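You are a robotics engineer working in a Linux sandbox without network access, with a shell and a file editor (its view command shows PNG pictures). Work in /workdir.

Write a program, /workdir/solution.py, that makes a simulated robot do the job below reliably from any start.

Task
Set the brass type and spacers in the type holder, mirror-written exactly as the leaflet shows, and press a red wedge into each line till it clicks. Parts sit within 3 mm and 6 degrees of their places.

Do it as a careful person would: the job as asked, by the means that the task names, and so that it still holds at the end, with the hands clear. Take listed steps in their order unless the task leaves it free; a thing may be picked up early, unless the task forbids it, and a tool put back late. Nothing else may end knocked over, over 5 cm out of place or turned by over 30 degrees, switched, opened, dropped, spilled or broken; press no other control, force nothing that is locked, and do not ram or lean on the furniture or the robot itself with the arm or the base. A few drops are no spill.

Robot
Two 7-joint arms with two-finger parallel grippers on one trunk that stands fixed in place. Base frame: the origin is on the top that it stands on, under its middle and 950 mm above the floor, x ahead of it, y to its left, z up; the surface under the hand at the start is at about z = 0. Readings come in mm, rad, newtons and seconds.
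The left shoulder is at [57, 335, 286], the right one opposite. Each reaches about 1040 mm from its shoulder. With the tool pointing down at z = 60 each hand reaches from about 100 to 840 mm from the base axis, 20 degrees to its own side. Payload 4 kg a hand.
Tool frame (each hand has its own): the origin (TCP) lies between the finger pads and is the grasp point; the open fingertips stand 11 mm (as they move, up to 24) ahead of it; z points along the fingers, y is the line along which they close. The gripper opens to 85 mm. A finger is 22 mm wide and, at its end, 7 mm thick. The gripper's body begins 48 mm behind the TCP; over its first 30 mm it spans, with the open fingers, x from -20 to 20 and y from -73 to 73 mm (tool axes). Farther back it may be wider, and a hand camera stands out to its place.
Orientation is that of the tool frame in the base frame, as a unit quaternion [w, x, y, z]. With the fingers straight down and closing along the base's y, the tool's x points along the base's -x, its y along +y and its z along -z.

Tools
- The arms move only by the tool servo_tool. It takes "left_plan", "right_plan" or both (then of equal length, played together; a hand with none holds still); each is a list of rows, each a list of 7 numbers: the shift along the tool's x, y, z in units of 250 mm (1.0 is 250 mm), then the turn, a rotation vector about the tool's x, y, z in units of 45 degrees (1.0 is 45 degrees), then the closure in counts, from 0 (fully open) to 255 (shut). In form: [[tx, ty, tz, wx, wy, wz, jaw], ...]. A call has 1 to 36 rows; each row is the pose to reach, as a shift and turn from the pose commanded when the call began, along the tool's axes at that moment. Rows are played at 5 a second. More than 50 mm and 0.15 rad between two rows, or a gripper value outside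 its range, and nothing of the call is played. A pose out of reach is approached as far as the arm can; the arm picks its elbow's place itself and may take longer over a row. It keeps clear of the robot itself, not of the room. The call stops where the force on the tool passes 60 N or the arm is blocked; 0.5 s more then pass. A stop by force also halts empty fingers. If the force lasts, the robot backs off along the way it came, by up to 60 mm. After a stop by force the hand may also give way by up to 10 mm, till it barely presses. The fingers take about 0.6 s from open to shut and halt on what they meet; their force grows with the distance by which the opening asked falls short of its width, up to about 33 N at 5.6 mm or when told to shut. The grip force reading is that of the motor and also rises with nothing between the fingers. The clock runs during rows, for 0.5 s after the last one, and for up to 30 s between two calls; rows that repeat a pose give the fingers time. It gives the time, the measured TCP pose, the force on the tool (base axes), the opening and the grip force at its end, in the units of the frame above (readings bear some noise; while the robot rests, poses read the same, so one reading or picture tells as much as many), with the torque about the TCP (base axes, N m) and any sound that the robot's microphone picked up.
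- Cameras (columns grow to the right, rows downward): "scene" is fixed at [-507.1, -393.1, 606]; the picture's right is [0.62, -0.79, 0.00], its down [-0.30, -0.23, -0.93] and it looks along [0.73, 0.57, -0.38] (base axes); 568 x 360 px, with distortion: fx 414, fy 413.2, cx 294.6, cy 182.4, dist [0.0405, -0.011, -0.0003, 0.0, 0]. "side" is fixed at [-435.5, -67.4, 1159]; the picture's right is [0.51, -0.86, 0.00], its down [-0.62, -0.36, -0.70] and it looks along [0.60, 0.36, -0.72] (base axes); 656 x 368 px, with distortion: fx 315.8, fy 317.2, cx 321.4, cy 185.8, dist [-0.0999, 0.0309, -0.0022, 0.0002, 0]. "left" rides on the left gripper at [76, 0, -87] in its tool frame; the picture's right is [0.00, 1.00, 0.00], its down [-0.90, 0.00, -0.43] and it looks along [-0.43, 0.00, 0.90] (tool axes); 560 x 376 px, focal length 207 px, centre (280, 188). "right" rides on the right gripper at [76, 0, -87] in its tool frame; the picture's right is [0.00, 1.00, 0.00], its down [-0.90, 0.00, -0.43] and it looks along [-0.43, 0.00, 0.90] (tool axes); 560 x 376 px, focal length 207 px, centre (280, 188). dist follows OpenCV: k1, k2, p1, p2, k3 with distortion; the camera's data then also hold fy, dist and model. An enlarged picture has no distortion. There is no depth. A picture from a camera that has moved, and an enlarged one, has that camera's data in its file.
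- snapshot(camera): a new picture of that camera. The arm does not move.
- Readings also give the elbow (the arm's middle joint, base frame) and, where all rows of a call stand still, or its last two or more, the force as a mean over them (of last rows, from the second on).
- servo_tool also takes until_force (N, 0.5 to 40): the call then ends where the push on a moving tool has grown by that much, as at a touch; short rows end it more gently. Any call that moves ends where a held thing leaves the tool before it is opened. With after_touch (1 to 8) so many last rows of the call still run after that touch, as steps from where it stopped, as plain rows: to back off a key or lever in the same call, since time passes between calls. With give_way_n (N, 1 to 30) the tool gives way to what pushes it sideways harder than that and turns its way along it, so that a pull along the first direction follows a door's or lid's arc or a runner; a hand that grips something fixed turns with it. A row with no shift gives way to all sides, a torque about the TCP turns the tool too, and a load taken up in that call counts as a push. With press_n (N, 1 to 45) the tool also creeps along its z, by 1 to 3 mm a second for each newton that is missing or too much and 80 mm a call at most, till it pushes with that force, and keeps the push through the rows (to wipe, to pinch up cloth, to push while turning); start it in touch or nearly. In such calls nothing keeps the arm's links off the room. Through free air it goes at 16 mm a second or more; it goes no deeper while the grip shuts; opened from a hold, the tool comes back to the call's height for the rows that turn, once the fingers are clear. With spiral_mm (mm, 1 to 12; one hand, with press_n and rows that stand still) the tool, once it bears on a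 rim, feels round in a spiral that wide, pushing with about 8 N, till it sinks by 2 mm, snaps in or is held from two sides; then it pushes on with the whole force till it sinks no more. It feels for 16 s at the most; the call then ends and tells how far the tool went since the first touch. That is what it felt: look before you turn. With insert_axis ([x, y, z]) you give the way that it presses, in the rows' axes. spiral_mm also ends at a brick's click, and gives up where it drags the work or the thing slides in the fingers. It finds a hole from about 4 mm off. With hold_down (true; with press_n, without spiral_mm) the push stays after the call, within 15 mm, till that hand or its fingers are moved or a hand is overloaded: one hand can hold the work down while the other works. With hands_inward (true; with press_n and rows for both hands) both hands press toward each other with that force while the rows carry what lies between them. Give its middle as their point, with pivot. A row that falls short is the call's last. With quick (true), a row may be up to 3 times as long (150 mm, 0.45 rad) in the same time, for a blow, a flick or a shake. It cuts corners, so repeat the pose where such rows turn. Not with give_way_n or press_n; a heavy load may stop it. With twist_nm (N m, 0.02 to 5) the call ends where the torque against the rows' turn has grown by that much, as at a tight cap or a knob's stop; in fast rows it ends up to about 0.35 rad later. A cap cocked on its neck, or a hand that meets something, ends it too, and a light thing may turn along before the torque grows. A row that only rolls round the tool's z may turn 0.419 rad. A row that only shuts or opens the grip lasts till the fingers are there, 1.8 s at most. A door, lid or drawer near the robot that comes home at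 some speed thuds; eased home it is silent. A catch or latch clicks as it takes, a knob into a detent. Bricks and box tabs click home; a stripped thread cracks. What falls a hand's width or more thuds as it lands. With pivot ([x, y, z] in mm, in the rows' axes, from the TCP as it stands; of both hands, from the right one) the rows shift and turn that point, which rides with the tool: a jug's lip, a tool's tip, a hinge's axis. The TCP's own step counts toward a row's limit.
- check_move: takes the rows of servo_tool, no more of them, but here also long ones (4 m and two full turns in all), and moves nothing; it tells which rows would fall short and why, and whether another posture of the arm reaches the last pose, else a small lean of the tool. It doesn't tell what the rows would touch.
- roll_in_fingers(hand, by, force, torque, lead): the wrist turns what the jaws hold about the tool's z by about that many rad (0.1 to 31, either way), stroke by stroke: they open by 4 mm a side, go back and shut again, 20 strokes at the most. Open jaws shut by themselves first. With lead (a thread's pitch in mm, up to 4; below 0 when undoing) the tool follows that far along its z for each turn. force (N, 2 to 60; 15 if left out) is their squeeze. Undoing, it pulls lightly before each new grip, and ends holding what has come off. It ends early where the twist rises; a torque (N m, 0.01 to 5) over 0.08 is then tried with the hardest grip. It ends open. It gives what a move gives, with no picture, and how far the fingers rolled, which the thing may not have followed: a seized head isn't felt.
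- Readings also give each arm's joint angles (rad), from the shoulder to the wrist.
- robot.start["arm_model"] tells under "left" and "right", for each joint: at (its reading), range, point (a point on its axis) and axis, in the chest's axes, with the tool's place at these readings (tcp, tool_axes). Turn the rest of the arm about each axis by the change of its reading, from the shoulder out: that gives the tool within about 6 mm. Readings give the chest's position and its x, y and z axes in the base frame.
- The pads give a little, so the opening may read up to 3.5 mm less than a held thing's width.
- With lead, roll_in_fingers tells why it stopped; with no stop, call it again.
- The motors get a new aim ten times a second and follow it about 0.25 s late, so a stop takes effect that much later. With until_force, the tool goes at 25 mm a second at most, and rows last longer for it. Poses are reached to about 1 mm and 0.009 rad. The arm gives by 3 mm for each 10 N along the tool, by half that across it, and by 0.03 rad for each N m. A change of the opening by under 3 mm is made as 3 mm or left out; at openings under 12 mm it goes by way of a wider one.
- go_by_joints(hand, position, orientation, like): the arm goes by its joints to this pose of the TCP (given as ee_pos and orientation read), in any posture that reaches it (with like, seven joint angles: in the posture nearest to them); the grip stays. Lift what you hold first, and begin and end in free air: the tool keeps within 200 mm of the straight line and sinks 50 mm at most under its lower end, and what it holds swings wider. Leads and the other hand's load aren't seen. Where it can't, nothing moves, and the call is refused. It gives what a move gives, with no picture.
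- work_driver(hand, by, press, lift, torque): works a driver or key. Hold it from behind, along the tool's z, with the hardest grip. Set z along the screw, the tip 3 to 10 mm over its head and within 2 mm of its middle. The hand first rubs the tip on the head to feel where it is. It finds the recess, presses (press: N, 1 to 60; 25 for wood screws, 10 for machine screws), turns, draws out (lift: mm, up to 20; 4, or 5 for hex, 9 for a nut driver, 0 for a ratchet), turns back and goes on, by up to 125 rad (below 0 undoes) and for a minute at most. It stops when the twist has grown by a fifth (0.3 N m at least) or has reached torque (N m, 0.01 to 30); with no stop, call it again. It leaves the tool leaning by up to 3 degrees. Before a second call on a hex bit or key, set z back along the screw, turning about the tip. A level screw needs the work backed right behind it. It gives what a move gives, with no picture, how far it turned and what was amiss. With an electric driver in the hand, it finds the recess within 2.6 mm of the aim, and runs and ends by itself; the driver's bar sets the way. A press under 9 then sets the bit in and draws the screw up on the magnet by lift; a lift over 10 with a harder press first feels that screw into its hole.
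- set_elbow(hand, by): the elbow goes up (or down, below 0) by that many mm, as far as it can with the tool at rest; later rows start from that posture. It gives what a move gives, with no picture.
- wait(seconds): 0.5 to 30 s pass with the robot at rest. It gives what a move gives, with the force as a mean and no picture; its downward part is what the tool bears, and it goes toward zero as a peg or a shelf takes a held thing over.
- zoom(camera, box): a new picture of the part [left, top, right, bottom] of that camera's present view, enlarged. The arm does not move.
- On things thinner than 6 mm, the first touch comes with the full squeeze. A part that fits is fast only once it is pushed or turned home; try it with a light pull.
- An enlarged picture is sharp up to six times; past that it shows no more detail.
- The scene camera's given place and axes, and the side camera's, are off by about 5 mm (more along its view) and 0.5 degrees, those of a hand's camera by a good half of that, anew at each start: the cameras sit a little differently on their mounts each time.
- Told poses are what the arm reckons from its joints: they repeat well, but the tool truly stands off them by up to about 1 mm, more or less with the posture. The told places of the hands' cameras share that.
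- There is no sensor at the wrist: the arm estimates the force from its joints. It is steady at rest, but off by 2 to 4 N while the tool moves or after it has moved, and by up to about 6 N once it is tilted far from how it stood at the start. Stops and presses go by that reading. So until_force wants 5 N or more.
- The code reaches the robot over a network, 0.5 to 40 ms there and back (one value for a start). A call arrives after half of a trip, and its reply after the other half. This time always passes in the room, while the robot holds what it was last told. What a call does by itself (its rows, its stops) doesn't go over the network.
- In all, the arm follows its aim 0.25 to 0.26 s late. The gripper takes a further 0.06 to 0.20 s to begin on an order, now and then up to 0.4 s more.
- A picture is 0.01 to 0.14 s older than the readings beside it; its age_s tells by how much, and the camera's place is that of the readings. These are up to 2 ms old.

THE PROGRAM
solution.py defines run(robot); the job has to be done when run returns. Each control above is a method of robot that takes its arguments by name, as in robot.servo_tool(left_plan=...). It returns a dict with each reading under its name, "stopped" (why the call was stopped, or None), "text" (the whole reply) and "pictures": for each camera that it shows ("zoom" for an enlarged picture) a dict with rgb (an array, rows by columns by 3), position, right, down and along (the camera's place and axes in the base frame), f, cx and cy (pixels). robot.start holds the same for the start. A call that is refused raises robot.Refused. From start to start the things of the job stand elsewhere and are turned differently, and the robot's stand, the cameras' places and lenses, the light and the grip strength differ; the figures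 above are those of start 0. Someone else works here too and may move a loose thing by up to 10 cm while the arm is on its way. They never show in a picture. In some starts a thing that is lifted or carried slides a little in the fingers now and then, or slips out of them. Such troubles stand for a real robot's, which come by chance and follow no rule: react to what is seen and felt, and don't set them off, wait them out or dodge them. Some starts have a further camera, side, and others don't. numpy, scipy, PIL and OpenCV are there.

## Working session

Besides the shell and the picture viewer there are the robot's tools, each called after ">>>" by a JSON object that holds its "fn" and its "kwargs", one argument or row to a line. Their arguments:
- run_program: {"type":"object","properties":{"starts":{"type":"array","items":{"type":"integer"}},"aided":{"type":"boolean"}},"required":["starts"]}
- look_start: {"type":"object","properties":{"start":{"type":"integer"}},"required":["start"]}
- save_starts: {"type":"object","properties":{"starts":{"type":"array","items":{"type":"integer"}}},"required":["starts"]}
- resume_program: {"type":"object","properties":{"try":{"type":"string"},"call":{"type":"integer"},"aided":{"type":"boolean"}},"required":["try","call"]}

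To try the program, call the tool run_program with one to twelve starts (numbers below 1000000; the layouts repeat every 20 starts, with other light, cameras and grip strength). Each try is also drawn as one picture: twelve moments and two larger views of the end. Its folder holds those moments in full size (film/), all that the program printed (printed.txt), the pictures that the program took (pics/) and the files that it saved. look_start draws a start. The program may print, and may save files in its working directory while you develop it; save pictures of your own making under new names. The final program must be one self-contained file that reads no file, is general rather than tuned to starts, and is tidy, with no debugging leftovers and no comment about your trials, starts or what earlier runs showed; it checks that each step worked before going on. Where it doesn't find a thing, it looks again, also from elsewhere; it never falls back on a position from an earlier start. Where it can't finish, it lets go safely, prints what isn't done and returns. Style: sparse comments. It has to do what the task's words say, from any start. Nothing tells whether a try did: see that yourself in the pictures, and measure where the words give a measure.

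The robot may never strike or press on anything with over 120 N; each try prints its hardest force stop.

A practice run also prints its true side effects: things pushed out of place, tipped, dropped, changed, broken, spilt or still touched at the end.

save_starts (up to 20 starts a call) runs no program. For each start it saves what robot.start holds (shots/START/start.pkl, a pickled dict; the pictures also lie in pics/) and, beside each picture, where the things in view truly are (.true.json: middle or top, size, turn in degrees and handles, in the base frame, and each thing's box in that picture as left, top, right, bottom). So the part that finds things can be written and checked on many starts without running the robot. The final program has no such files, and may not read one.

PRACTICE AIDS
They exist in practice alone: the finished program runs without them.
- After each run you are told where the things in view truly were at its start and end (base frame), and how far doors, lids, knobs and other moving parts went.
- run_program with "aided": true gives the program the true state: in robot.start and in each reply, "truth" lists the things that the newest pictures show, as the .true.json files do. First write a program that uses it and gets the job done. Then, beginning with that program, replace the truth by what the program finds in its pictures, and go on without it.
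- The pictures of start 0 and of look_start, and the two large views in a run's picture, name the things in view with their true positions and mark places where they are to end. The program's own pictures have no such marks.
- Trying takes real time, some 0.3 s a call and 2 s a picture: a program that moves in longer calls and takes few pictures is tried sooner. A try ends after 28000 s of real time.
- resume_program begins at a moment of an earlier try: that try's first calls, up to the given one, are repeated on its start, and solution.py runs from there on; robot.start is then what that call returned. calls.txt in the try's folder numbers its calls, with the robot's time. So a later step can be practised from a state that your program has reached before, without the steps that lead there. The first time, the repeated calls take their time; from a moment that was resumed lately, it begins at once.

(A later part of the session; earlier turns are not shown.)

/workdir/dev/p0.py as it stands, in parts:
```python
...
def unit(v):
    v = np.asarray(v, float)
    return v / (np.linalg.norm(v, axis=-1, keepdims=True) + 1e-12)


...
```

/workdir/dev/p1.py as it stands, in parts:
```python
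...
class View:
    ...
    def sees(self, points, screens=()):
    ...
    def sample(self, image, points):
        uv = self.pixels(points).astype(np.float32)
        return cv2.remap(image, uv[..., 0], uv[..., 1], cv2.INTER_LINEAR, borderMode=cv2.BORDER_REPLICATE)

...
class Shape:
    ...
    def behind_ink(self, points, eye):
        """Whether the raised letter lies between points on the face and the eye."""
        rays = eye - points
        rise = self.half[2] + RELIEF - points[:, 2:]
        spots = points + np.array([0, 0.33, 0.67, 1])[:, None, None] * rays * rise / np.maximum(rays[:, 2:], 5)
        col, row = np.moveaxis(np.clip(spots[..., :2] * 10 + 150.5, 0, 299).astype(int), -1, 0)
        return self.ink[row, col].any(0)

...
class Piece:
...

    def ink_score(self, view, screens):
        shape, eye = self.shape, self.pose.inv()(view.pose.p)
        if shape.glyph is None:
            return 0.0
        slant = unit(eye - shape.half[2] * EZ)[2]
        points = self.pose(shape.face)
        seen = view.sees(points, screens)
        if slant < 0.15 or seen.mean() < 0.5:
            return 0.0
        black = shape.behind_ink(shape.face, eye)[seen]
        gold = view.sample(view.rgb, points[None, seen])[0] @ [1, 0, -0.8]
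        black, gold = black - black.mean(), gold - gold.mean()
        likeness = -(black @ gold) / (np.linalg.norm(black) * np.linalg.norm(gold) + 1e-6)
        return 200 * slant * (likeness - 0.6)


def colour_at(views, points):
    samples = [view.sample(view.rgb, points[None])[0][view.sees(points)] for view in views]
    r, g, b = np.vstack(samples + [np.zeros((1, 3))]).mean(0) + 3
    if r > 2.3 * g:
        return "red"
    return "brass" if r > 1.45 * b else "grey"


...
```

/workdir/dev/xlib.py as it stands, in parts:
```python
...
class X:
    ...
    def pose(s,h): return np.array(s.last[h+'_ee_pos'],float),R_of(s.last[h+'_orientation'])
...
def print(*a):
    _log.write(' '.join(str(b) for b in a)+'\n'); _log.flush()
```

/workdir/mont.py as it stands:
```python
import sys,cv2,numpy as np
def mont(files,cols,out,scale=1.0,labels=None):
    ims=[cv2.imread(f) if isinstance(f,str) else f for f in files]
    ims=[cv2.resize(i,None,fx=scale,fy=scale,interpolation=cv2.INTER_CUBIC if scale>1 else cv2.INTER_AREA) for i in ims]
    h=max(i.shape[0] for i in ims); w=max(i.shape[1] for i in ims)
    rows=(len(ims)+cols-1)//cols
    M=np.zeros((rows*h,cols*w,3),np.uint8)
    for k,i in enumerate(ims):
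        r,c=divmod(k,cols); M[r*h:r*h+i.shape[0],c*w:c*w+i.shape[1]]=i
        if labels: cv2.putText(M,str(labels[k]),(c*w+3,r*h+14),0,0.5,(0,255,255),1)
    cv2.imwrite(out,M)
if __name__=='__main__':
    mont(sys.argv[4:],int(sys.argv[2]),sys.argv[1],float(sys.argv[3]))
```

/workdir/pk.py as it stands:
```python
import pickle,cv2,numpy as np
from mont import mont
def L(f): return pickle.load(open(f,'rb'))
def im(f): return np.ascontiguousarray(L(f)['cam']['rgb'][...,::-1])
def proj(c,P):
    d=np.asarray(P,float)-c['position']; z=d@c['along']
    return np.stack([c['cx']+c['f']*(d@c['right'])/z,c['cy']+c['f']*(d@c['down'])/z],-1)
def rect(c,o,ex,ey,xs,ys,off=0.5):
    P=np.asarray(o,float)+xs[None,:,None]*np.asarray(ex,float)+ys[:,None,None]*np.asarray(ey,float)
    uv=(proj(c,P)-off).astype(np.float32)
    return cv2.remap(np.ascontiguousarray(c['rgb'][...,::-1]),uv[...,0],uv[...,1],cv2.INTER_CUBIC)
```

```bash
cd /workdir; python - <<'E'
s=open('dev/p1.py').read()
a=s.index('    def ink_score'); b=s.index('def colour_at')
s=s[:a]+'''    def ink_score(self, view, screens):
        """How well the black in the view agrees with the raised letter."""
        shape, eye = self.shape, self.pose.inv()(view.pose.p)
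        if shape.glyph is None:
            return 0.0
        slant = unit(eye - shape.half[2] * EZ)[2]
        if slant < 0.3:
            points = self.pose(shape.face[shape.behind_ink(shape.face, 1e4 * EZ)] + 0.6 * RELIEF * EZ)
            seen = view.sees(points, [(self.pose, shape.half + 0.3), *screens])
            if seen.sum() < 20:
                return 0.0
            red = view.sample(view.rgb, np.vstack([self.pose.p + 5 * unit(view.pose.p - self.pose.p), points[seen]])[None])[0, :, 0]
            return 30 * (np.mean(red[1:] < 0.25 * red[0] + 18) - 0.5) * min(1, 3 * seen.mean())
        points = self.pose(shape.face)
        seen = view.sees(points, screens)
        if seen.mean() < 0.5:
            return 0.0
        black = shape.behind_ink(shape.face, eye)[seen]
        gold = view.sample(view.rgb, points[None, seen])[0] @ [1, 0, -0.8]
        return 200 * slant * (-unit(black - black.mean()) @ unit(gold - gold.mean()) - 0.55)


'''+s[b:]
open('dev/p1.py','w').write(s)
E
python t_find.py
```

```text
runs/005_start1 16.6s bal [ 89.3 101.2 112.1] 2 E L wedge
   wide  sc   36 m 0.51 at [ 317.6 -174.3   18.7] up [-0.  0. -1.] lean 2 low 8.3 yaw -88 | ok wide [318.0, -173.0, 19.0] yaw -88.0 tilt 0
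   thin  sc   25 m 0.56 at [227.   79.4  12.3] up [ 0. -0. -1.] lean 2 low 1.9 yaw -148 | ok thin [227.0, 80.0, 10.0] yaw 31.0 tilt 0
   I     sc   24 m 0.48 at [167.8  67.9  14.1] up [-0. -0. -1.] lean 2 low 1.3 yaw -179
   wedge sc   20 m 0.50 at [266.8 -59.6  24.1] up [-1.  0.  0.] lean 2 low 16.8 yaw -268
   I     sc   14 m 0.44 at [348.6 -21.    9.7] up [ 1.  -0.1 -0. ] lean 4 low 4.4 yaw -268
   wide  sc   13 m 0.37 at [334.   61.6  13.5] up [-0.  1.  0.] lean 3 low 2.3 yaw -17
   thin  sc   11 m 0.38 at [186.6 -67.2  16.4] up [ 0. -0. -1.] lean 2 low 6.2 yaw -81
   I     sc   10 m 0.37 at [167.5 -33.1  11.5] up [-0. -0. -1.] lean 2 low -1.4 yaw -180
runs/005_start13 21.7s bal [ 98.9 100.2 100.9] 2 wedge
   M     sc  135 m 0.58 at [ 395.8 -176.    20.1] up [ 0. -0.  1.] lean 0 low 9.2 yaw -89 | ok M [396.0, -175.0, 21.0] yaw -90.0 tilt 0
   N     sc  128 m 0.59 at [339.3 -11.2  20.6] up [-0.  0.  1.] lean 1 low 9.6 yaw -89 | ok N [339.0, -10.0, 21.0] yaw -89.0 tilt 0
   L     sc  116 m 0.58 at [ 395.8 -136.4   19.9] up [0. 0. 1.] lean 1 low 9.0 yaw -89
   E     sc  116 m 0.58 at [395.9 -56.1  20.2] up [0. 0. 1.] lean 1 low 9.3 yaw -90
   wide  sc   57 m 0.59 at [254.8  23.4  20.1] up [ 0.  0. -1.] lean 1 low 9.7 yaw -90
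   A     sc   40 m 0.58 at [357.1  76.   11.6] up [ 0. -1.  0.] lean 1 low 0.9 yaw -55 | ok A [356.0, 78.0, 11.0] yaw -2.0 tilt 90
   wide  sc   36 m 0.51 at [ 301.9 -176.6   20.1] up [-0. -0. -1.] lean 3 low 9.4 yaw -90 | ok wide [302.0, -175.0, 19.0] yaw -90.0 tilt 0
   thin  sc   25 m 0.52 at [ 301.8 -136.5   18.9] up [-0. -0. -1.] lean 1 low 8.7 yaw -90 | ok thin [302.0, -135.0, 19.0] yaw -90.0 tilt 0
   wedge sc   17 m 0.42 at [216.8 -63.6  11.5] up [-1.  -0.   0.1] lean 4 low 4.1 yaw -0
   I     sc   13 m 0.43 at [270.2  20.4  18.9] up [ 0.   0.1 -1. ] lean 5 low 5.6 yaw -181
   L     sc   12 m 0.38 at [ 394.2 -123.9   19.2] up [-0.  0. -1.] lean 3 low 6.2 yaw -269
   I     sc    6 m 0.40 at [340.5  -6.8   3.5] up [-1.  -0.   0.1] lean 4 low -1.9 yaw -1
runs/005_start15 20.3s bal [112.1  98.4  91.6] 2 wide wedge wedge
   O     sc  129 m 0.59 at [ 398.7 -123.9   20.5] up [-0. -0.  1.] lean 1 low 9.6 yaw -268 | ok O [399.0, -125.0, 21.0] yaw -90.0 tilt 0
   N     sc  120 m 0.57 at [399.1  -3.9  20. ] up [-0.  0.  1.] lean 1 low 9.1 yaw -89 | ok N [399.0, -5.0, 21.0] yaw -90.0 tilt 0
   E     sc  120 m 0.58 at [445.8 -44.3  20.4] up [0. 0. 1.] lean 1 low 9.5 yaw -91
   U     sc  119 m 0.57 at [351.9 -44.2  20.3] up [ 0. -0.  1.] lean 1 low 9.3 yaw -90 | ok U [351.0, -45.0, 21.0] yaw -90.0 tilt 0
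   L     sc  110 m 0.52 at [ 445.3 -124.1   20.9] up [0. 0. 1.] lean 1 low 10.1 yaw -89
   wide  sc   28 m 0.47 at [ 351.2 -163.8   19.8] up [-0. -0. -1.] lean 2 low 9.4 yaw -90 | ok wide [351.0, -165.0, 19.0] yaw -90.0 tilt 0
   thin  sc   25 m 0.49 at [356.1  45.3  18.6] up [ 0.  0. -1.] lean 2 low 8.3 yaw -62 | ok thin [355.0, 44.0, 19.0] yaw 119.0 tilt 0
   MISSED brass letter s [263.0, 12.0, 15.0] tilt 28
runs/005_start17 17.5s bal [ 94.3 100.4 106. ] E 2 wedge wedge
   M     sc  133 m 0.59 at [ 445.2 -165.    21.1] up [0. 0. 1.] lean 1 low 10.1 yaw -90 | ok M [445.0, -165.0, 21.0] yaw -90.0 tilt 0
   N     sc  126 m 0.60 at [398.   -4.8  20.4] up [-0.  0.  1.] lean 1 low 9.5 yaw -90 | ok N [398.0, -5.0, 21.0] yaw -90.0 tilt 0
   L     sc  117 m 0.57 at [ 445.1 -124.9   21.5] up [0. 0. 1.] lean 1 low 10.6 yaw -89
   O     sc  104 m 0.51 at [261.3 -91.1  15.5] up [-0.2 -0.2  1. ] lean 13 low 1.9 yaw -209 | BAD O [263.0, -90.0, 16.0] yaw -32.0 tilt 20
   wide  sc   41 m 0.55 at [ 351.1 -165.1   19.9] up [-0.  0. -1.] lean 1 low 9.7 yaw -90 | ok wide [351.0, -165.0, 19.0] yaw -90.0 tilt 0
   wide  sc   41 m 0.55 at [297.9  73.5   9.5] up [ 0.  0. -1.] lean 1 low -0.8 yaw -16
   thin  sc   26 m 0.49 at [340.1  71.2   9.8] up [ 0. -0. -1.] lean 1 low -0.4 yaw -123 | ok thin [341.0, 71.0, 10.0] yaw 56.0 tilt 0
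runs/005_start18 17.9s bal [ 95.6  98.6 106.4] 2 E
   U     sc  128 m 0.58 at [353.3 -20.   20.8] up [0. 0. 1.] lean 0 low 10.0 yaw -132 | ok U [354.0, -21.0, 21.0] yaw -132.0 tilt 0
   L     sc  116 m 0.57 at [ 444.  -174.    21.4] up [ 0. -0.  1.] lean 1 low 10.5 yaw -90
   wedge sc   45 m 0.60 at [ 313.  -137.2   17. ] up [-1.  0.  0.] lean 1 low 9.8 yaw -188
   wide  sc   44 m 0.56 at [ 440.7 -136.2   20. ] up [-0. -0. -1.] lean 2 low 9.6 yaw -19
   A     sc   43 m 0.58 at [251.4  -0.7  11.7] up [ 0.  0. -1.] lean 1 low -1.1 yaw -91 | BAD A [251.0, -2.0, 11.0] yaw 90.0 tilt 90
   wedge sc   41 m 0.60 at [254.5 -48.8   7.6] up [-1.  0. -0.] lean 2 low 0.3 yaw -84
   wide  sc   36 m 0.52 at [ 350.1 -213.7   20.3] up [-0. -0. -1.] lean 1 low 10.0 yaw -90 | ok wide [351.0, -215.0, 19.0] yaw -90.0 tilt 0
   thin  sc   34 m 0.56 at [ 307.5 -220.    19.8] up [-0. -0. -1.] lean 2 low 9.4 yaw -64 | ok thin [309.0, -221.0, 19.0] yaw -64.0 tilt 0
   M     sc   20 m 0.43 at [255.5 -45.   25.1] up [-0. -0. -1.] lean 1 low 12.2 yaw -176
   2     sc   13 m 0.40 at [ 333.1 -211.2   18.5] up [-0.  0. -1.] lean 2 low 5.6 yaw -179
   I     sc    6 m 0.40 at [385.   -5.9   5.3] up [-1.   0.1  0. ] lean 6 low -0.4 yaw -269
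runs/005_start19 14.3s bal [ 98.7  99.2 102.1] E L 2 wedge wedge wide
runs/005_start2 29.1s bal [ 92.5  99.7 109.2]
   O     sc  110 m 0.53 at [314.  -64.5  19.8] up [-0.  0.  1.] lean 0 low 9.0 yaw 58 | ok O [313.0, -66.0, 21.0] yaw -122.0 tilt 0
   O     sc  110 m 0.52 at [399.8 -24.   19.6] up [-0.  0.  1.] lean 1 low 8.6 yaw -270 | ok O [398.0, -25.0, 21.0] yaw -90.0 tilt 0
   A     sc  107 m 0.53 at [448.5 136.2  19.8] up [-0.   0.1  1. ] lean 3 low 8.3 yaw -90 | ok A [446.0, 135.0, 21.0] yaw -90.0 tilt 0
   R     sc  104 m 0.53 at [399.4 -63.9  20.1] up [ 0. -0.  1.] lean 2 low 9.1 yaw -90 | ok R [398.0, -65.0, 21.0] yaw -90.0 tilt 0
   O     sc  102 m 0.51 at [412.4 135.3  19.6] up [ 0. -0.  1.] lean 0 low 8.7 yaw 13 | ok O [410.0, 134.0, 21.0] yaw 12.0 tilt 0
   N     sc   98 m 0.50 at [400.6  96.3  20.1] up [-0.  0.  1.] lean 0 low 9.3 yaw -90 | ok N [398.0, 95.0, 21.0] yaw -90.0 tilt 0
   M     sc   96 m 0.51 at [446.4 -64.4  19.8] up [ 0. -0.  1.] lean 2 low 8.8 yaw -90 | ok M [445.0, -65.0, 21.0] yaw -90.0 tilt 0
   2     sc   92 m 0.51 at [450.2 181.   10.7] up [-0.  0.  1.] lean 2 low -0.4 yaw -132
   U     sc   92 m 0.48 at [353.   55.6  19.1] up [ 0.1 -0.   1. ] lean 4 low 7.7 yaw -89 | ok U [351.0, 55.0, 21.0] yaw -90.0 tilt 0
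   B     sc   90 m 0.50 at [447.7  95.8  19.8] up [0. 0. 1.] lean 1 low 8.8 yaw -89 | ok B [446.0, 95.0, 21.0] yaw -90.0 tilt 0
   S     sc   89 m 0.48 at [404.1  60.   19.2] up [-0. -0.  1.] lean 1 low 8.3 yaw 65 | ok S [402.0, 59.0, 21.0] yaw 64.0 tilt 0
   L     sc   85 m 0.48 at [446.7 -24.1  20.5] up [0. 0. 1.] lean 1 low 9.6 yaw -88
   I     sc   85 m 0.47 at [311.3 -15.7  18.9] up [-0. -0.  1.] lean 1 low 7.9 yaw -184 | ok I [310.0, -17.0, 21.0] yaw -4.0 tilt 0
   E     sc   72 m 0.45 at [447.6  55.6  19.5] up [0. 0. 1.] lean 2 low 8.5 yaw -89
   wide  sc   42 m 0.58 at [307.1 136.3  20.2] up [-0. -0. -1.] lean 1 low 9.9 yaw -90
   M     sc   39 m 0.51 at [262.3 161.6  10.3] up [-1.  0.  0.] lean 2 low 0.2 yaw 44 | ok M [259.0, 161.0, 10.0] yaw -45.0 tilt 90
   wedge sc   38 m 0.55 at [259.1  66.6   7.1] up [-1.   0.  -0.1] lean 3 low -0.5 yaw -26
   wedge sc   27 m 0.50 at [402.5  11.6  15.2] up [-1. -0. -0.] lean 3 low 7.6 yaw 26
   wide  sc   23 m 0.45 at [352.3 -63.7  19.3] up [-0. -0. -1.] lean 1 low 9.0 yaw -90 | ok wide [351.0, -65.0, 19.0] yaw -90.0 tilt 0
   thin  sc   12 m 0.40 at [352.7 -23.9  18.5] up [-0.  0. -1.] lean 0 low 8.5 yaw -88 | ok thin [351.0, -25.0, 19.0] yaw -90.0 tilt 0
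runs/005_start3 14.2s bal [ 94.2 100.1 106.5] E L 2 wedge
   O     sc   59 m 0.69 at [361.1 129.6  10.6] up [ 0. -0. -1.] lean 1 low -2.1 yaw -158 | BAD O [360.0, 130.0, 11.0] yaw -159.0 tilt 90
   wide  sc   54 m 0.59 at [322.7  87.7  18.7] up [ 0.  0. -1.] lean 1 low 8.5 yaw -93
   wide  sc   49 m 0.59 at [ 357.6 -114.9   18.3] up [-0.  0. -1.] lean 1 low 8.1 yaw -93 | ok wide [357.0, -115.0, 19.0] yaw -93.0 tilt 0
   wedge sc   46 m 0.67 at [308.2 -63.3  15.9] up [-1.  -0.  -0.1] lean 6 low 7.8 yaw -100
   thin  sc   31 m 0.54 at [359.9 -74.9  18.4] up [-0.  0. -1.] lean 0 low 8.4 yaw -93 | ok thin [360.0, -75.0, 19.0] yaw -93.0 tilt 0
runs/005_start4 16.1s bal [ 98.2 100.6 101.3] 2 E L wide wedge
   wide  sc   46 m 0.59 at [ 301.8 -265.1   18.5] up [-0. -0. -1.] lean 1 low 8.3 yaw -90 | ok wide [302.0, -265.0, 19.0] yaw -90.0 tilt 0
   thin  sc   33 m 0.60 at [ 301.8 -224.9   18.4] up [ 0. -0. -1.] lean 1 low 8.2 yaw -90 | ok thin [302.0, -225.0, 19.0] yaw -90.0 tilt 0
   wedge sc   26 m 0.54 at [ 254.9 -105.3   19.8] up [ 0.1 -0.   1. ] lean 4 low 8.8 yaw -89
   I     sc   16 m 0.42 at [271.6 -66.4  16.3] up [-0.1  0.  -1. ] lean 5 low 3.4 yaw -2
   I     sc    8 m 0.37 at [ 379.8 -219.3   25.5] up [ 0.  0. -1.] lean 2 low 12.6 yaw -179
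   I     sc    6 m 0.40 at [ 313.5 -136.4    9.3] up [-1.  -0.1 -0.1] lean 5 low 3.6 yaw 0
runs/005_start6 29.9s bal [ 96.9 100.3 103. ]
   O     sc  128 m 0.60 at [264.1  11.9  20.3] up [ 0. -0.  1.] lean 1 low 9.4 yaw 85 | ok O [264.0, 13.0, 21.0] yaw 86.0 tilt 0
   U     sc  107 m 0.55 at [216.2  61.1  10.9] up [-0. -0.  1.] lean 2 low -0.2 yaw -2 | ok U [217.0, 63.0, 12.0] yaw -2.0 tilt 0
   O     sc  103 m 0.49 at [348.4   3.9  20.4] up [-0.  0.  1.] lean 0 low 9.6 yaw 89 | ok O [348.0, 5.0, 21.0] yaw -90.0 tilt 0
   M     sc  101 m 0.49 at [347.7  83.9  19.9] up [-0. -0.  1.] lean 1 low 8.9 yaw -90 | ok M [349.0, 85.0, 21.0] yaw -90.0 tilt 0
   O     sc   98 m 0.48 at [348.5 -36.1  20.7] up [ 0. -0.  1.] lean 0 low 9.8 yaw -269 | ok O [348.0, -35.0, 21.0] yaw -90.0 tilt 0
   R     sc   98 m 0.50 at [ 349.  -116.    21.7] up [0. 0. 1.] lean 1 low 10.9 yaw -91 | ok R [348.0, -115.0, 21.0] yaw -90.0 tilt 0
   B     sc   97 m 0.52 at [352.1 119.1  10.4] up [0. 0. 1.] lean 1 low -0.6 yaw -257 | ok B [353.0, 120.0, 12.0] yaw 104.0 tilt 0
   S     sc   97 m 0.51 at [315.3  -3.2  20.5] up [-0.  0.  1.] lean 1 low 9.6 yaw -178 | ok S [315.0, -2.0, 21.0] yaw -178.0 tilt 0
   M     sc   95 m 0.50 at [ 396.1 -115.8   21.4] up [0. 0. 1.] lean 1 low 10.4 yaw -90 | ok M [395.0, -115.0, 21.0] yaw -90.0 tilt 0
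   T     sc   91 m 0.46 at [301.   43.9  20.5] up [-0. -0.  1.] lean 1 low 9.5 yaw -89 | ok T [302.0, 45.0, 21.0] yaw -90.0 tilt 0
   A     sc   90 m 0.48 at [394.7  84.3  19.6] up [-0. -0.  1.] lean 1 low 8.6 yaw -91 | ok A [396.0, 85.0, 21.0] yaw -90.0 tilt 0
   2     sc   87 m 0.51 at [301.5 -36.1  20.9] up [-0.  0.  1.] lean 0 low 10.1 yaw -90
   L     sc   85 m 0.45 at [395.8 -75.8  21.6] up [0. 0. 1.] lean 2 low 10.5 yaw -90
   I     sc   83 m 0.48 at [395.5 -35.7  20.6] up [ 0. -0.  1.] lean 1 low 9.7 yaw 90 | ok I [395.0, -35.0, 21.0] yaw -90.0 tilt 0
   N     sc   77 m 0.47 at [381.9  38.3  20.6] up [ 0. -0.  1.] lean 1 low 9.6 yaw -177 | ok N [382.0, 39.0, 21.0] yaw -177.0 tilt 0
   E     sc   73 m 0.47 at [395.2   4.1  20.5] up [-0.  0.  1.] lean 0 low 9.7 yaw -91
   wide  sc   37 m 0.56 at [253.5  83.6  18.1] up [-0. -0. -1.] lean 1 low 7.9 yaw -90
   wedge sc   36 m 0.59 at [217.5 130.3   5.3] up [ 1. -0. -0.] lean 2 low -2.1 yaw -223
   wedge sc   32 m 0.53 at [265.2 -44.5  16.1] up [-1.   0.1 -0. ] lean 3 low 8.5 yaw -174
   wide  sc   30 m 0.50 at [ 253.7 -120.2   20.4] up [-0. -0. -1.] lean 1 low 10.2 yaw -85 | ok wide [253.0, -119.0, 19.0] yaw -85.0 tilt 0
   I     sc    4 m 0.37 at [ 396.9 -116.9    6.8] up [-1. -0. -0.] lean 2 low 1.9 yaw -179
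   I     sc    3 m 0.39 at [242.3  11.4   9.6] up [ 1. -0. -0.] lean 3 low 4.5 yaw -90
   MISSED thin spacer [401.0, 134.0, 10.0] tilt 0
runs/005_start8 17.1s bal [ 95.6  99.9 104.9] 2 E L wedge
   wide  sc   52 m 0.58 at [253.6 -65.6  19.5] up [ 0. -0. -1.] lean 1 low 9.3 yaw -90
   wide  sc   41 m 0.55 at [ 301.2 -265.7   18.9] up [-0.  0. -1.] lean 0 low 8.8 yaw -90 | ok wide [301.0, -265.0, 19.0] yaw -90.0 tilt 0
   thin  sc   28 m 0.54 at [ 301.1 -225.7   18.7] up [ 0. -0. -1.] lean 0 low 8.7 yaw -91 | ok thin [301.0, -225.0, 19.0] yaw -90.0 tilt 0
   wedge sc   28 m 0.50 at [ 253.9 -149.8   23.9] up [-1. -0.  0.] lean 2 low 16.7 yaw 90
   I     sc   11 m 0.43 at [ 244.2 -217.9    7.9] up [-1.  0.  0.] lean 2 low 3.1 yaw -89
runs/005_start9 16.2s bal [ 88.5 100.6 114.2] E L 2 wedge
   M     sc  129 m 0.60 at [460.5 170.9  13.1] up [-0. -0.  1.] lean 1 low 2.1 yaw -113 | ok M [461.0, 171.0, 12.0] yaw -113.0 tilt 0
   wedge sc   58 m 0.72 at [450.7   9.9  15.5] up [-1.   0.  -0.1] lean 5 low 7.4 yaw -220
   wide  sc   49 m 0.60 at [304.4 134.5  19.4] up [ 0. -0. -1.] lean 2 low 8.8 yaw -90
   wide  sc   42 m 0.58 at [421.5 170.1  12.1] up [-0. -0. -1.] lean 1 low 1.8 yaw -182 | ok wide [422.0, 171.0, 10.0] yaw 177.0 tilt 0
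   thin  sc   15 m 0.41 at [304.1 136.3   4.3] up [ 1. -0. -0.] lean 2 low 0.1 yaw -179
   I     sc    9 m 0.40 at [339.7 -16.1   5.3] up [ 1.   0.  -0.1] lean 5 low 0.0 yaw -180
   I     sc    9 m 0.37 at [319.6 131.9  15.8] up [ 0.   0.1 -1. ] lean 5 low 2.6 yaw -181
   I     sc    7 m 0.34 at [366.  -74.3   6.1] up [1. 0. 0.] lean 1 low 1.6 yaw -180
   I     sc    6 m 0.42 at [292.5 -16.5   5.9] up [1. 0. 0.] lean 2 low 1.0 yaw 90
```

```bash
cd /workdir; python -c "
from pk import *
d='runs/006_start3'; e='runs/003_start0'
mont([im(f'{d}/hc{k}.pkl') for k in (0,2)]+[im(f'{e}/{k}.pkl') for k in ('h4','h6','w0a','w0b','w0c','w1b')],2,'v/a2.png',1.0)
"
```

```text
(no output)
```

View /workdir/v/a2.png

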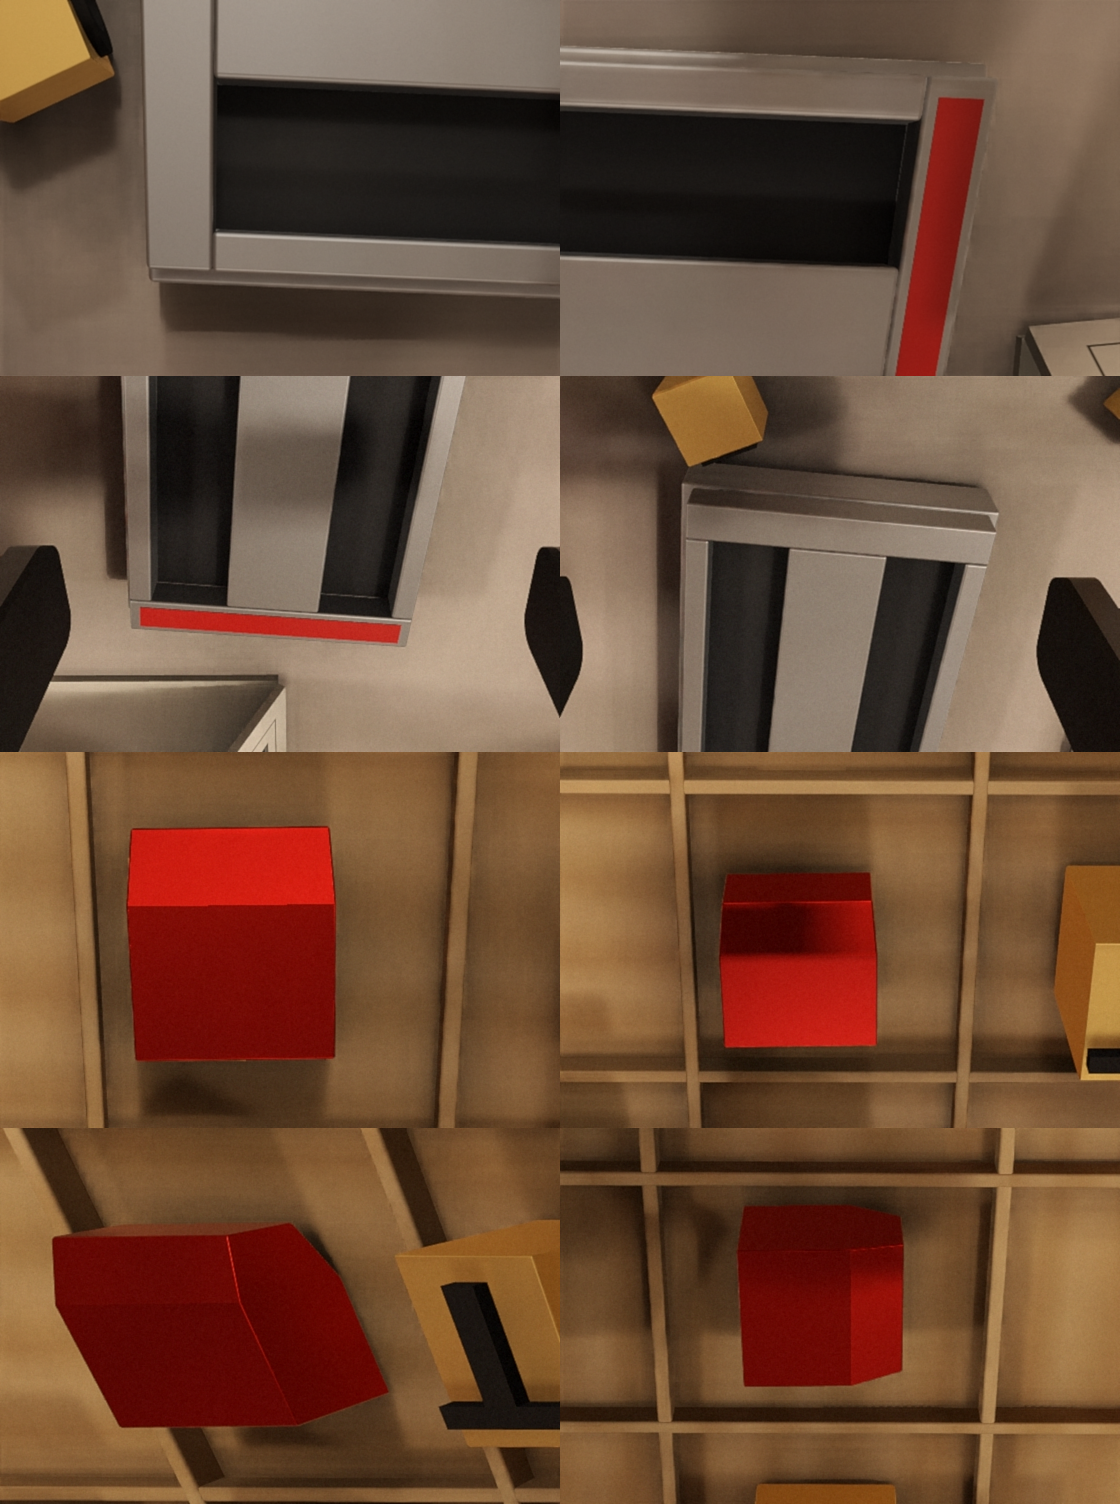

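```bash
cd /workdir; cat > t_sw.py <<'E'
import re,glob,numpy as np
np.set_printoptions(precision=2,suppress=True,linewidth=200)
def rows(f):
    for l in open(f):
        m=re.match(r"(left|right) \[(.*?)\] (-?\d+) err \[(.*?)\] (\S+) j \[(.*?)\] el \[(.*?)\]",l)
        if m:
            g=m.groups(); A=lambda s:np.array(s.replace(',',' ').split(),float)
            yield g[0],A(g[1])+A(g[3]),float(g[2]),A(g[5]),A(g[6]),np.linalg.norm(A(g[3]))
for f in ['runs/005_start4/log.txt','runs/005_start13/log.txt','runs/004_start14/log.txt']:
    print(f)
    for h,p,yaw,j,el,e in rows(f):
        S=np.array([57,335 if h=='left' else -335,286.]); W=p+[0,0,309.5]; u=(W-S)/np.linalg.norm(W-S)
        side=np.cross([0,0,1],u); side/=np.linalg.norm(side); up=np.cross(u,side); d=el-S
        print(h,p,yaw,'dist %.0f swivel %.0f'%(np.linalg.norm(W-S),np.degrees(np.arctan2(d@side,d@up))),j,'%.1f'%e)
E
python t_sw.py; python - <<'E'
import pickle,numpy as np
for s in range(0,20,2):
    d=pickle.load(open(f'/workdir/shots/{s}/start.pkl','rb')); print(s,d['left_joint angles'],d['right_joint angles'],d['left_ee_pos'],d['right_ee_pos'])
E
```

```text
runs/005_start4/log.txt
left [441.1 124.9 380.2] 0.0 dist 596 swivel 21 [-0.    0.37 -0.76  1.27  0.25  1.6   2.43] 0.9
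right [ 374.  -268.1  380.1] 0.0 dist 518 swivel -47 [ 2.08 -0.52  1.24  1.64  0.49  1.67  2.32] 0.1
left [258.7 399.7 420.5] 30.0 dist 492 swivel -7 [-0.62 -0.25 -0.19  1.7  -0.04  1.69  3.05] 1.4
right [300.8  65.1 378.9] 0.0 dist 618 swivel 5 [ 1.17  0.36  0.24  1.19 -0.08  1.61  2.19] 1.1
right [301.   64.6 209.9] -270.0 dist 523 swivel 46 [ 1.76  0.73  1.29  1.63 -0.72  1.34 -1.93] 0.4
right [300.8  64.8 209.6] -180.0 dist 523 swivel 27 [ 1.58  0.56  0.89  1.61 -0.46  1.2  -0.6 ] 0.5
right [301.2  65.1 210.1] -90.0 dist 524 swivel 13 [ 1.35  0.47  0.49  1.61 -0.24  1.11  0.77] 0.2
right [301.5  65.4 210.2] -15.0 dist 524 swivel 3 [ 1.12  0.45  0.15  1.6  -0.07  1.09  1.92] 0.7
right [ 372.1 -145.3  240. ] 0.0 dist 452 swivel 2 [ 0.69  0.2   0.19  1.86 -0.04  1.09  2.66] 0.3
right [302.  -45.1 239.6] 0.0 dist 462 swivel 1 [ 0.96  0.23  0.12  1.83 -0.03  1.09  2.32] 0.4
right [442.1 -45.  241.1] 0.0 dist 550 swivel 4 [ 0.76  0.45  0.18  1.5  -0.08  1.2   2.58] 1.1
right [ 441.2 -245.2  240.3] 0.0 dist 475 swivel 4 [ 0.42  0.27  0.26  1.78 -0.07  1.11  3.  ] 0.9
right [ 301.8 -245.   240.2] 0.0 dist 371 swivel -1 [ 0.51 -0.04  0.17  2.14  0.01  1.05  2.8 ] 0.3
runs/005_start13/log.txt
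left [507.  335.8 379.8] 0.0 dist 604 swivel 9 [-0.24  0.35 -0.35  1.23  0.12  1.59  3.05] 0.3
right [452.2 -84.2 380.7] 0.0 dist 618 swivel -16 [ 0.24  0.41 -0.53  1.16  0.2   1.62  2.42] 0.8
left [260.2 400.8 420.7] 30.0 dist 493 swivel -4 [-0.5  -0.24 -0.11  1.69 -0.02  1.69  3.02] 1.1
right [302.8 161.3 379.3] 0.0 dist 685 swivel -25 [ 0.91  0.65 -0.54  0.77  0.33  1.78  1.86] 0.8
right [303.4 161.3 210.5] -270.0 dist 601 swivel 17 [ 1.37  0.67  0.49  1.28 -0.31  1.27 -2.45] 0.7
right [302.4 160.9 209.3] -180.0 dist 600 swivel 2 [ 1.16  0.63  0.1   1.28 -0.07  1.22 -1.06] 0.9
right [303.3 160.6 210.1] -90.0 dist 601 swivel -11 [ 0.97  0.66 -0.26  1.26  0.17  1.24  0.34] 0.5
right [303.3 161.  210.3] -15.0 dist 601 swivel -24 [ 0.81  0.71 -0.58  1.25  0.39  1.28  1.5 ] 0.4
right [373.3 -48.5 240.2] 0.0 dist 502 swivel -20 [ 0.22  0.43 -0.73  1.66  0.31  1.18  2.11] 0.9
right [304.4  50.6 240.4] 0.0 dist 529 swivel -22 [ 0.52  0.5  -0.73  1.56  0.35  1.21  1.83] 0.7
right [444.1  50.9 239.1] 0.0 dist 606 swivel -28 [ 0.44  0.7  -0.67  1.22  0.42  1.37  2.06] 0.9
right [ 443.9 -149.   240.7] 0.0 dist 504 swivel -20 [-0.06  0.43 -0.72  1.65  0.31  1.18  2.41] 0.7
right [ 303.8 -148.9  239.5] 0.0 dist 406 swivel -8 [-0.12  0.14 -0.83  2.    0.12  1.06  2.37] 0.5
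runs/004_start14/log.txt
0 [-0.492, 0.602, -1.014, 1.415, 0.508, 1.401, 2.62] [-0.168, 0.3, -0.791, 1.461, 0.213, 1.47, 2.519] [527.5, 286.0, 276.8] [427.6, -169.2, 349.0]
2 [0.143, 0.25, 0.517, 1.531, -0.126, 1.393, -2.759] [0.625, 0.281, -0.147, 1.473, 0.04, 1.388, 2.367] [456.3, 429.8, 327.0] [374.1, -45.4, 324.8]
4 [-0.017, 0.391, -0.754, 1.429, 0.267, 1.424, 2.405] [2.082, -0.539, 1.274, 1.744, 0.511, 1.569, 2.288] [442.4, 125.0, 323.0] [373.9, -267.9, 343.5]
6 [-0.695, 0.592, -1.285, 1.669, 0.585, 1.332, 2.449] [0.072, 0.407, -0.623, 1.539, 0.243, 1.276, 2.414] [462.4, 285.3, 257.6] [443.4, -119.6, 274.3]
8 [0.449, 0.702, -0.307, 0.935, 0.195, 1.529, 2.447] [1.864, -0.642, 1.264, 1.705, 0.609, 1.644, 2.519] [543.0, 11.8, 287.0] [392.0, -376.9, 343.5]
10 [0.096, 0.367, -0.574, 1.463, 0.201, 1.372, 2.461] [-0.494, 0.3, -1.105, 1.546, 0.269, 1.461, 2.52] [442.9, 123.1, 309.4] [410.9, -206.3, 347.3]
12 [-0.552, 0.559, -1.058, 1.421, 0.485, 1.438, 2.639] [-0.3, 0.335, -0.977, 1.475, 0.278, 1.477, 2.464] [512.5, 296.0, 297.7] [425.3, -175.8, 348.5]
14 [0.476, 0.459, 0.874, 1.621, -0.368, 1.236, -2.67] [0.342, 0.45, -0.379, 1.417, 0.169, 1.306, 2.409] [500.3, 378.0, 245.7] [454.6, -67.6, 274.8]
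16 [0.138, 0.426, -0.552, 1.56, 0.234, 1.22, 2.412] [-0.648, 0.342, -1.304, 1.569, 0.332, 1.484, 2.471] [446.3, 110.5, 254.1] [403.7, -219.7, 349.6]
18 [-0.052, 0.302, -0.614, 1.616, 0.18, 1.281, 2.548] [-0.442, 0.569, -1.101, 1.501, 0.511, 1.384, 2.45] [427.5, 168.7, 290.6] [492.1, -231.1, 278.6]Traceback (most recent call last):
  File "/workdir/t_sw.py", line 11, in <module>
    for h,p,yaw,j,el,e in rows(f):
                          ~~~~^^^
  File "/workdir/t_sw.py", line 4, in rows
    for l in open(f):
             ~~~~^^^
FileNotFoundError: [Errno 2] No such file or directory: 'runs/004_start14/log.txt'
```

```bash
cd /workdir; cat runs/006_start3/calls.txt | sed -n '1,12p' | cut -c1-260; ls runs/006_start3/pics | head -14; cat runs/006_start3/pics/*_zoom.json | head -c 900; echo; python - <<'E'
import pickle
d=pickle.load(open('/workdir/shots/0/start.pkl','rb')); print(d.keys()); print({k:v for k,v in d['pictures']['left'].items() if k!='rgb'}); print(d['text'][:1500])
E
```

```text
1 1.3 s servo_tool
2 2.2 s servo_tool
3 4.3 s servo_tool
4 12.0 s servo_tool
5 12.7 s servo_tool
6 12.7 s zoom
7 16.2 s servo_tool
8 16.2 s zoom
9 19.7 s servo_tool
10 19.7 s zoom
11 22.8 s servo_tool
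12 22.8 s zoom
000_left.json
000_left.png
000_right.json
000_right.png
000_scene.json
000_scene.png
000_side.json
000_side.png
007_zoom.json
007_zoom.png
009_zoom.json
009_zoom.png
012_zoom.json
012_zoom.png
{"position": [357.5, 135.4, 296.6], "right": [-1.0, 0.0036, 0.0025], "down": [0.0043, 0.9008, 0.4343], "along": [-0.0007, 0.4344, -0.9008], "f": 455.5, "cx": 280.7, "cy": 224.4, "age_s": 0.03}{"position": [433.9, 212.3, 295.6], "right": [-0.0003, -1.0, 0.005], "down": [-0.9028, 0.0025, 0.4299], "along": [-0.4299, -0.0043, -0.9028], "f": 455.5, "cx": 332.1, "cy": 266.9, "age_s": 0.023}{"position": [356.4, 288.9, 297.3], "right": [1.0, 0.0017, 0.0005], "down": [0.0013, -0.9031, 0.4296], "along": [0.0012, -0.4296, -0.9031], "f": 455.5, "cx": 278.5, "cy": 318.3, "age_s": 0.017}{"position": [283.8, 231.6, 295.6], "right": [0.2617, 0.9651, 0.0046], "down": [0.8706, -0.2381, 0.4305], "along": [0.4166, -0.1086, -0.9026], "f": 455.6, "cx": 233.5, "cy": 281.4, "age_s": 0.019}{"position": [416.7, 85.6, 170.4], "right": [-0.0009, 1.0, 0.0024], "down": [0.9041, -0.0003, 0.4272], "along": [0.4272, 0.0
dict_keys(['stopped', 'text', 'clock', 'left_ee_pos', 'left_orientation', 'left_ft_force', 'left_ft_torque', 'left_grip_width', 'left_finger_force', 'left_joint angles', 'left_elbow', 'right_ee_pos', 'right_orientation', 'right_ft_force', 'right_ft_torque', 'right_grip_width', 'right_finger_force', 'right_joint angles', 'right_elbow', 'chest position', 'chest axes', 'pictures', 'arm_model'])
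{'position': array([451.6, 286.8, 363.2]), 'right': array([ 0.0047,  1.    , -0.0015]), 'down': array([ 0.9021, -0.0036,  0.4316]), 'along': array([ 0.4316, -0.0034, -0.9021]), 'f': 207.1, 'cx': 280.0, 'cy': 188.0, 'age_s': 0.043}
clock: 0.0
left_ee_pos: [527.5, 286.0, 276.8]
left_orientation: [0.0, 0.002, 1.0, -0.001]
left_ft_force: [0.0, 0.0, 0.0]
left_ft_torque: [0.0, 0.0, 0.0]
left_grip_width: 85.2
left_finger_force: 0.0
left_joint angles: [-0.492, 0.602, -1.014, 1.415, 0.508, 1.401, 2.62]
left_elbow: [262.0, 448.0, 636.1]
right_ee_pos: [427.6, -169.2, 349.0]
right_orientation: [0.0, 0.0, 1.0, 0.0]
right_ft_force: [0.0, 0.0, 0.0]
right_ft_torque: [0.0, 0.0, 0.0]
right_grip_width: 85.2
right_finger_force: 0.1
right_joint angles: [-0.168, 0.3, -0.791, 1.461, 0.213, 1.47, 2.519]
right_elbow: [176.9, -357.0, 689.0]
chest position: [-0.0, -0.1, 285.7]
chest axes: [[1.0, -0.0002, 0.0], [0.0002, 1.0, 0.0], [0.0, 0.0, 1.0]]
```

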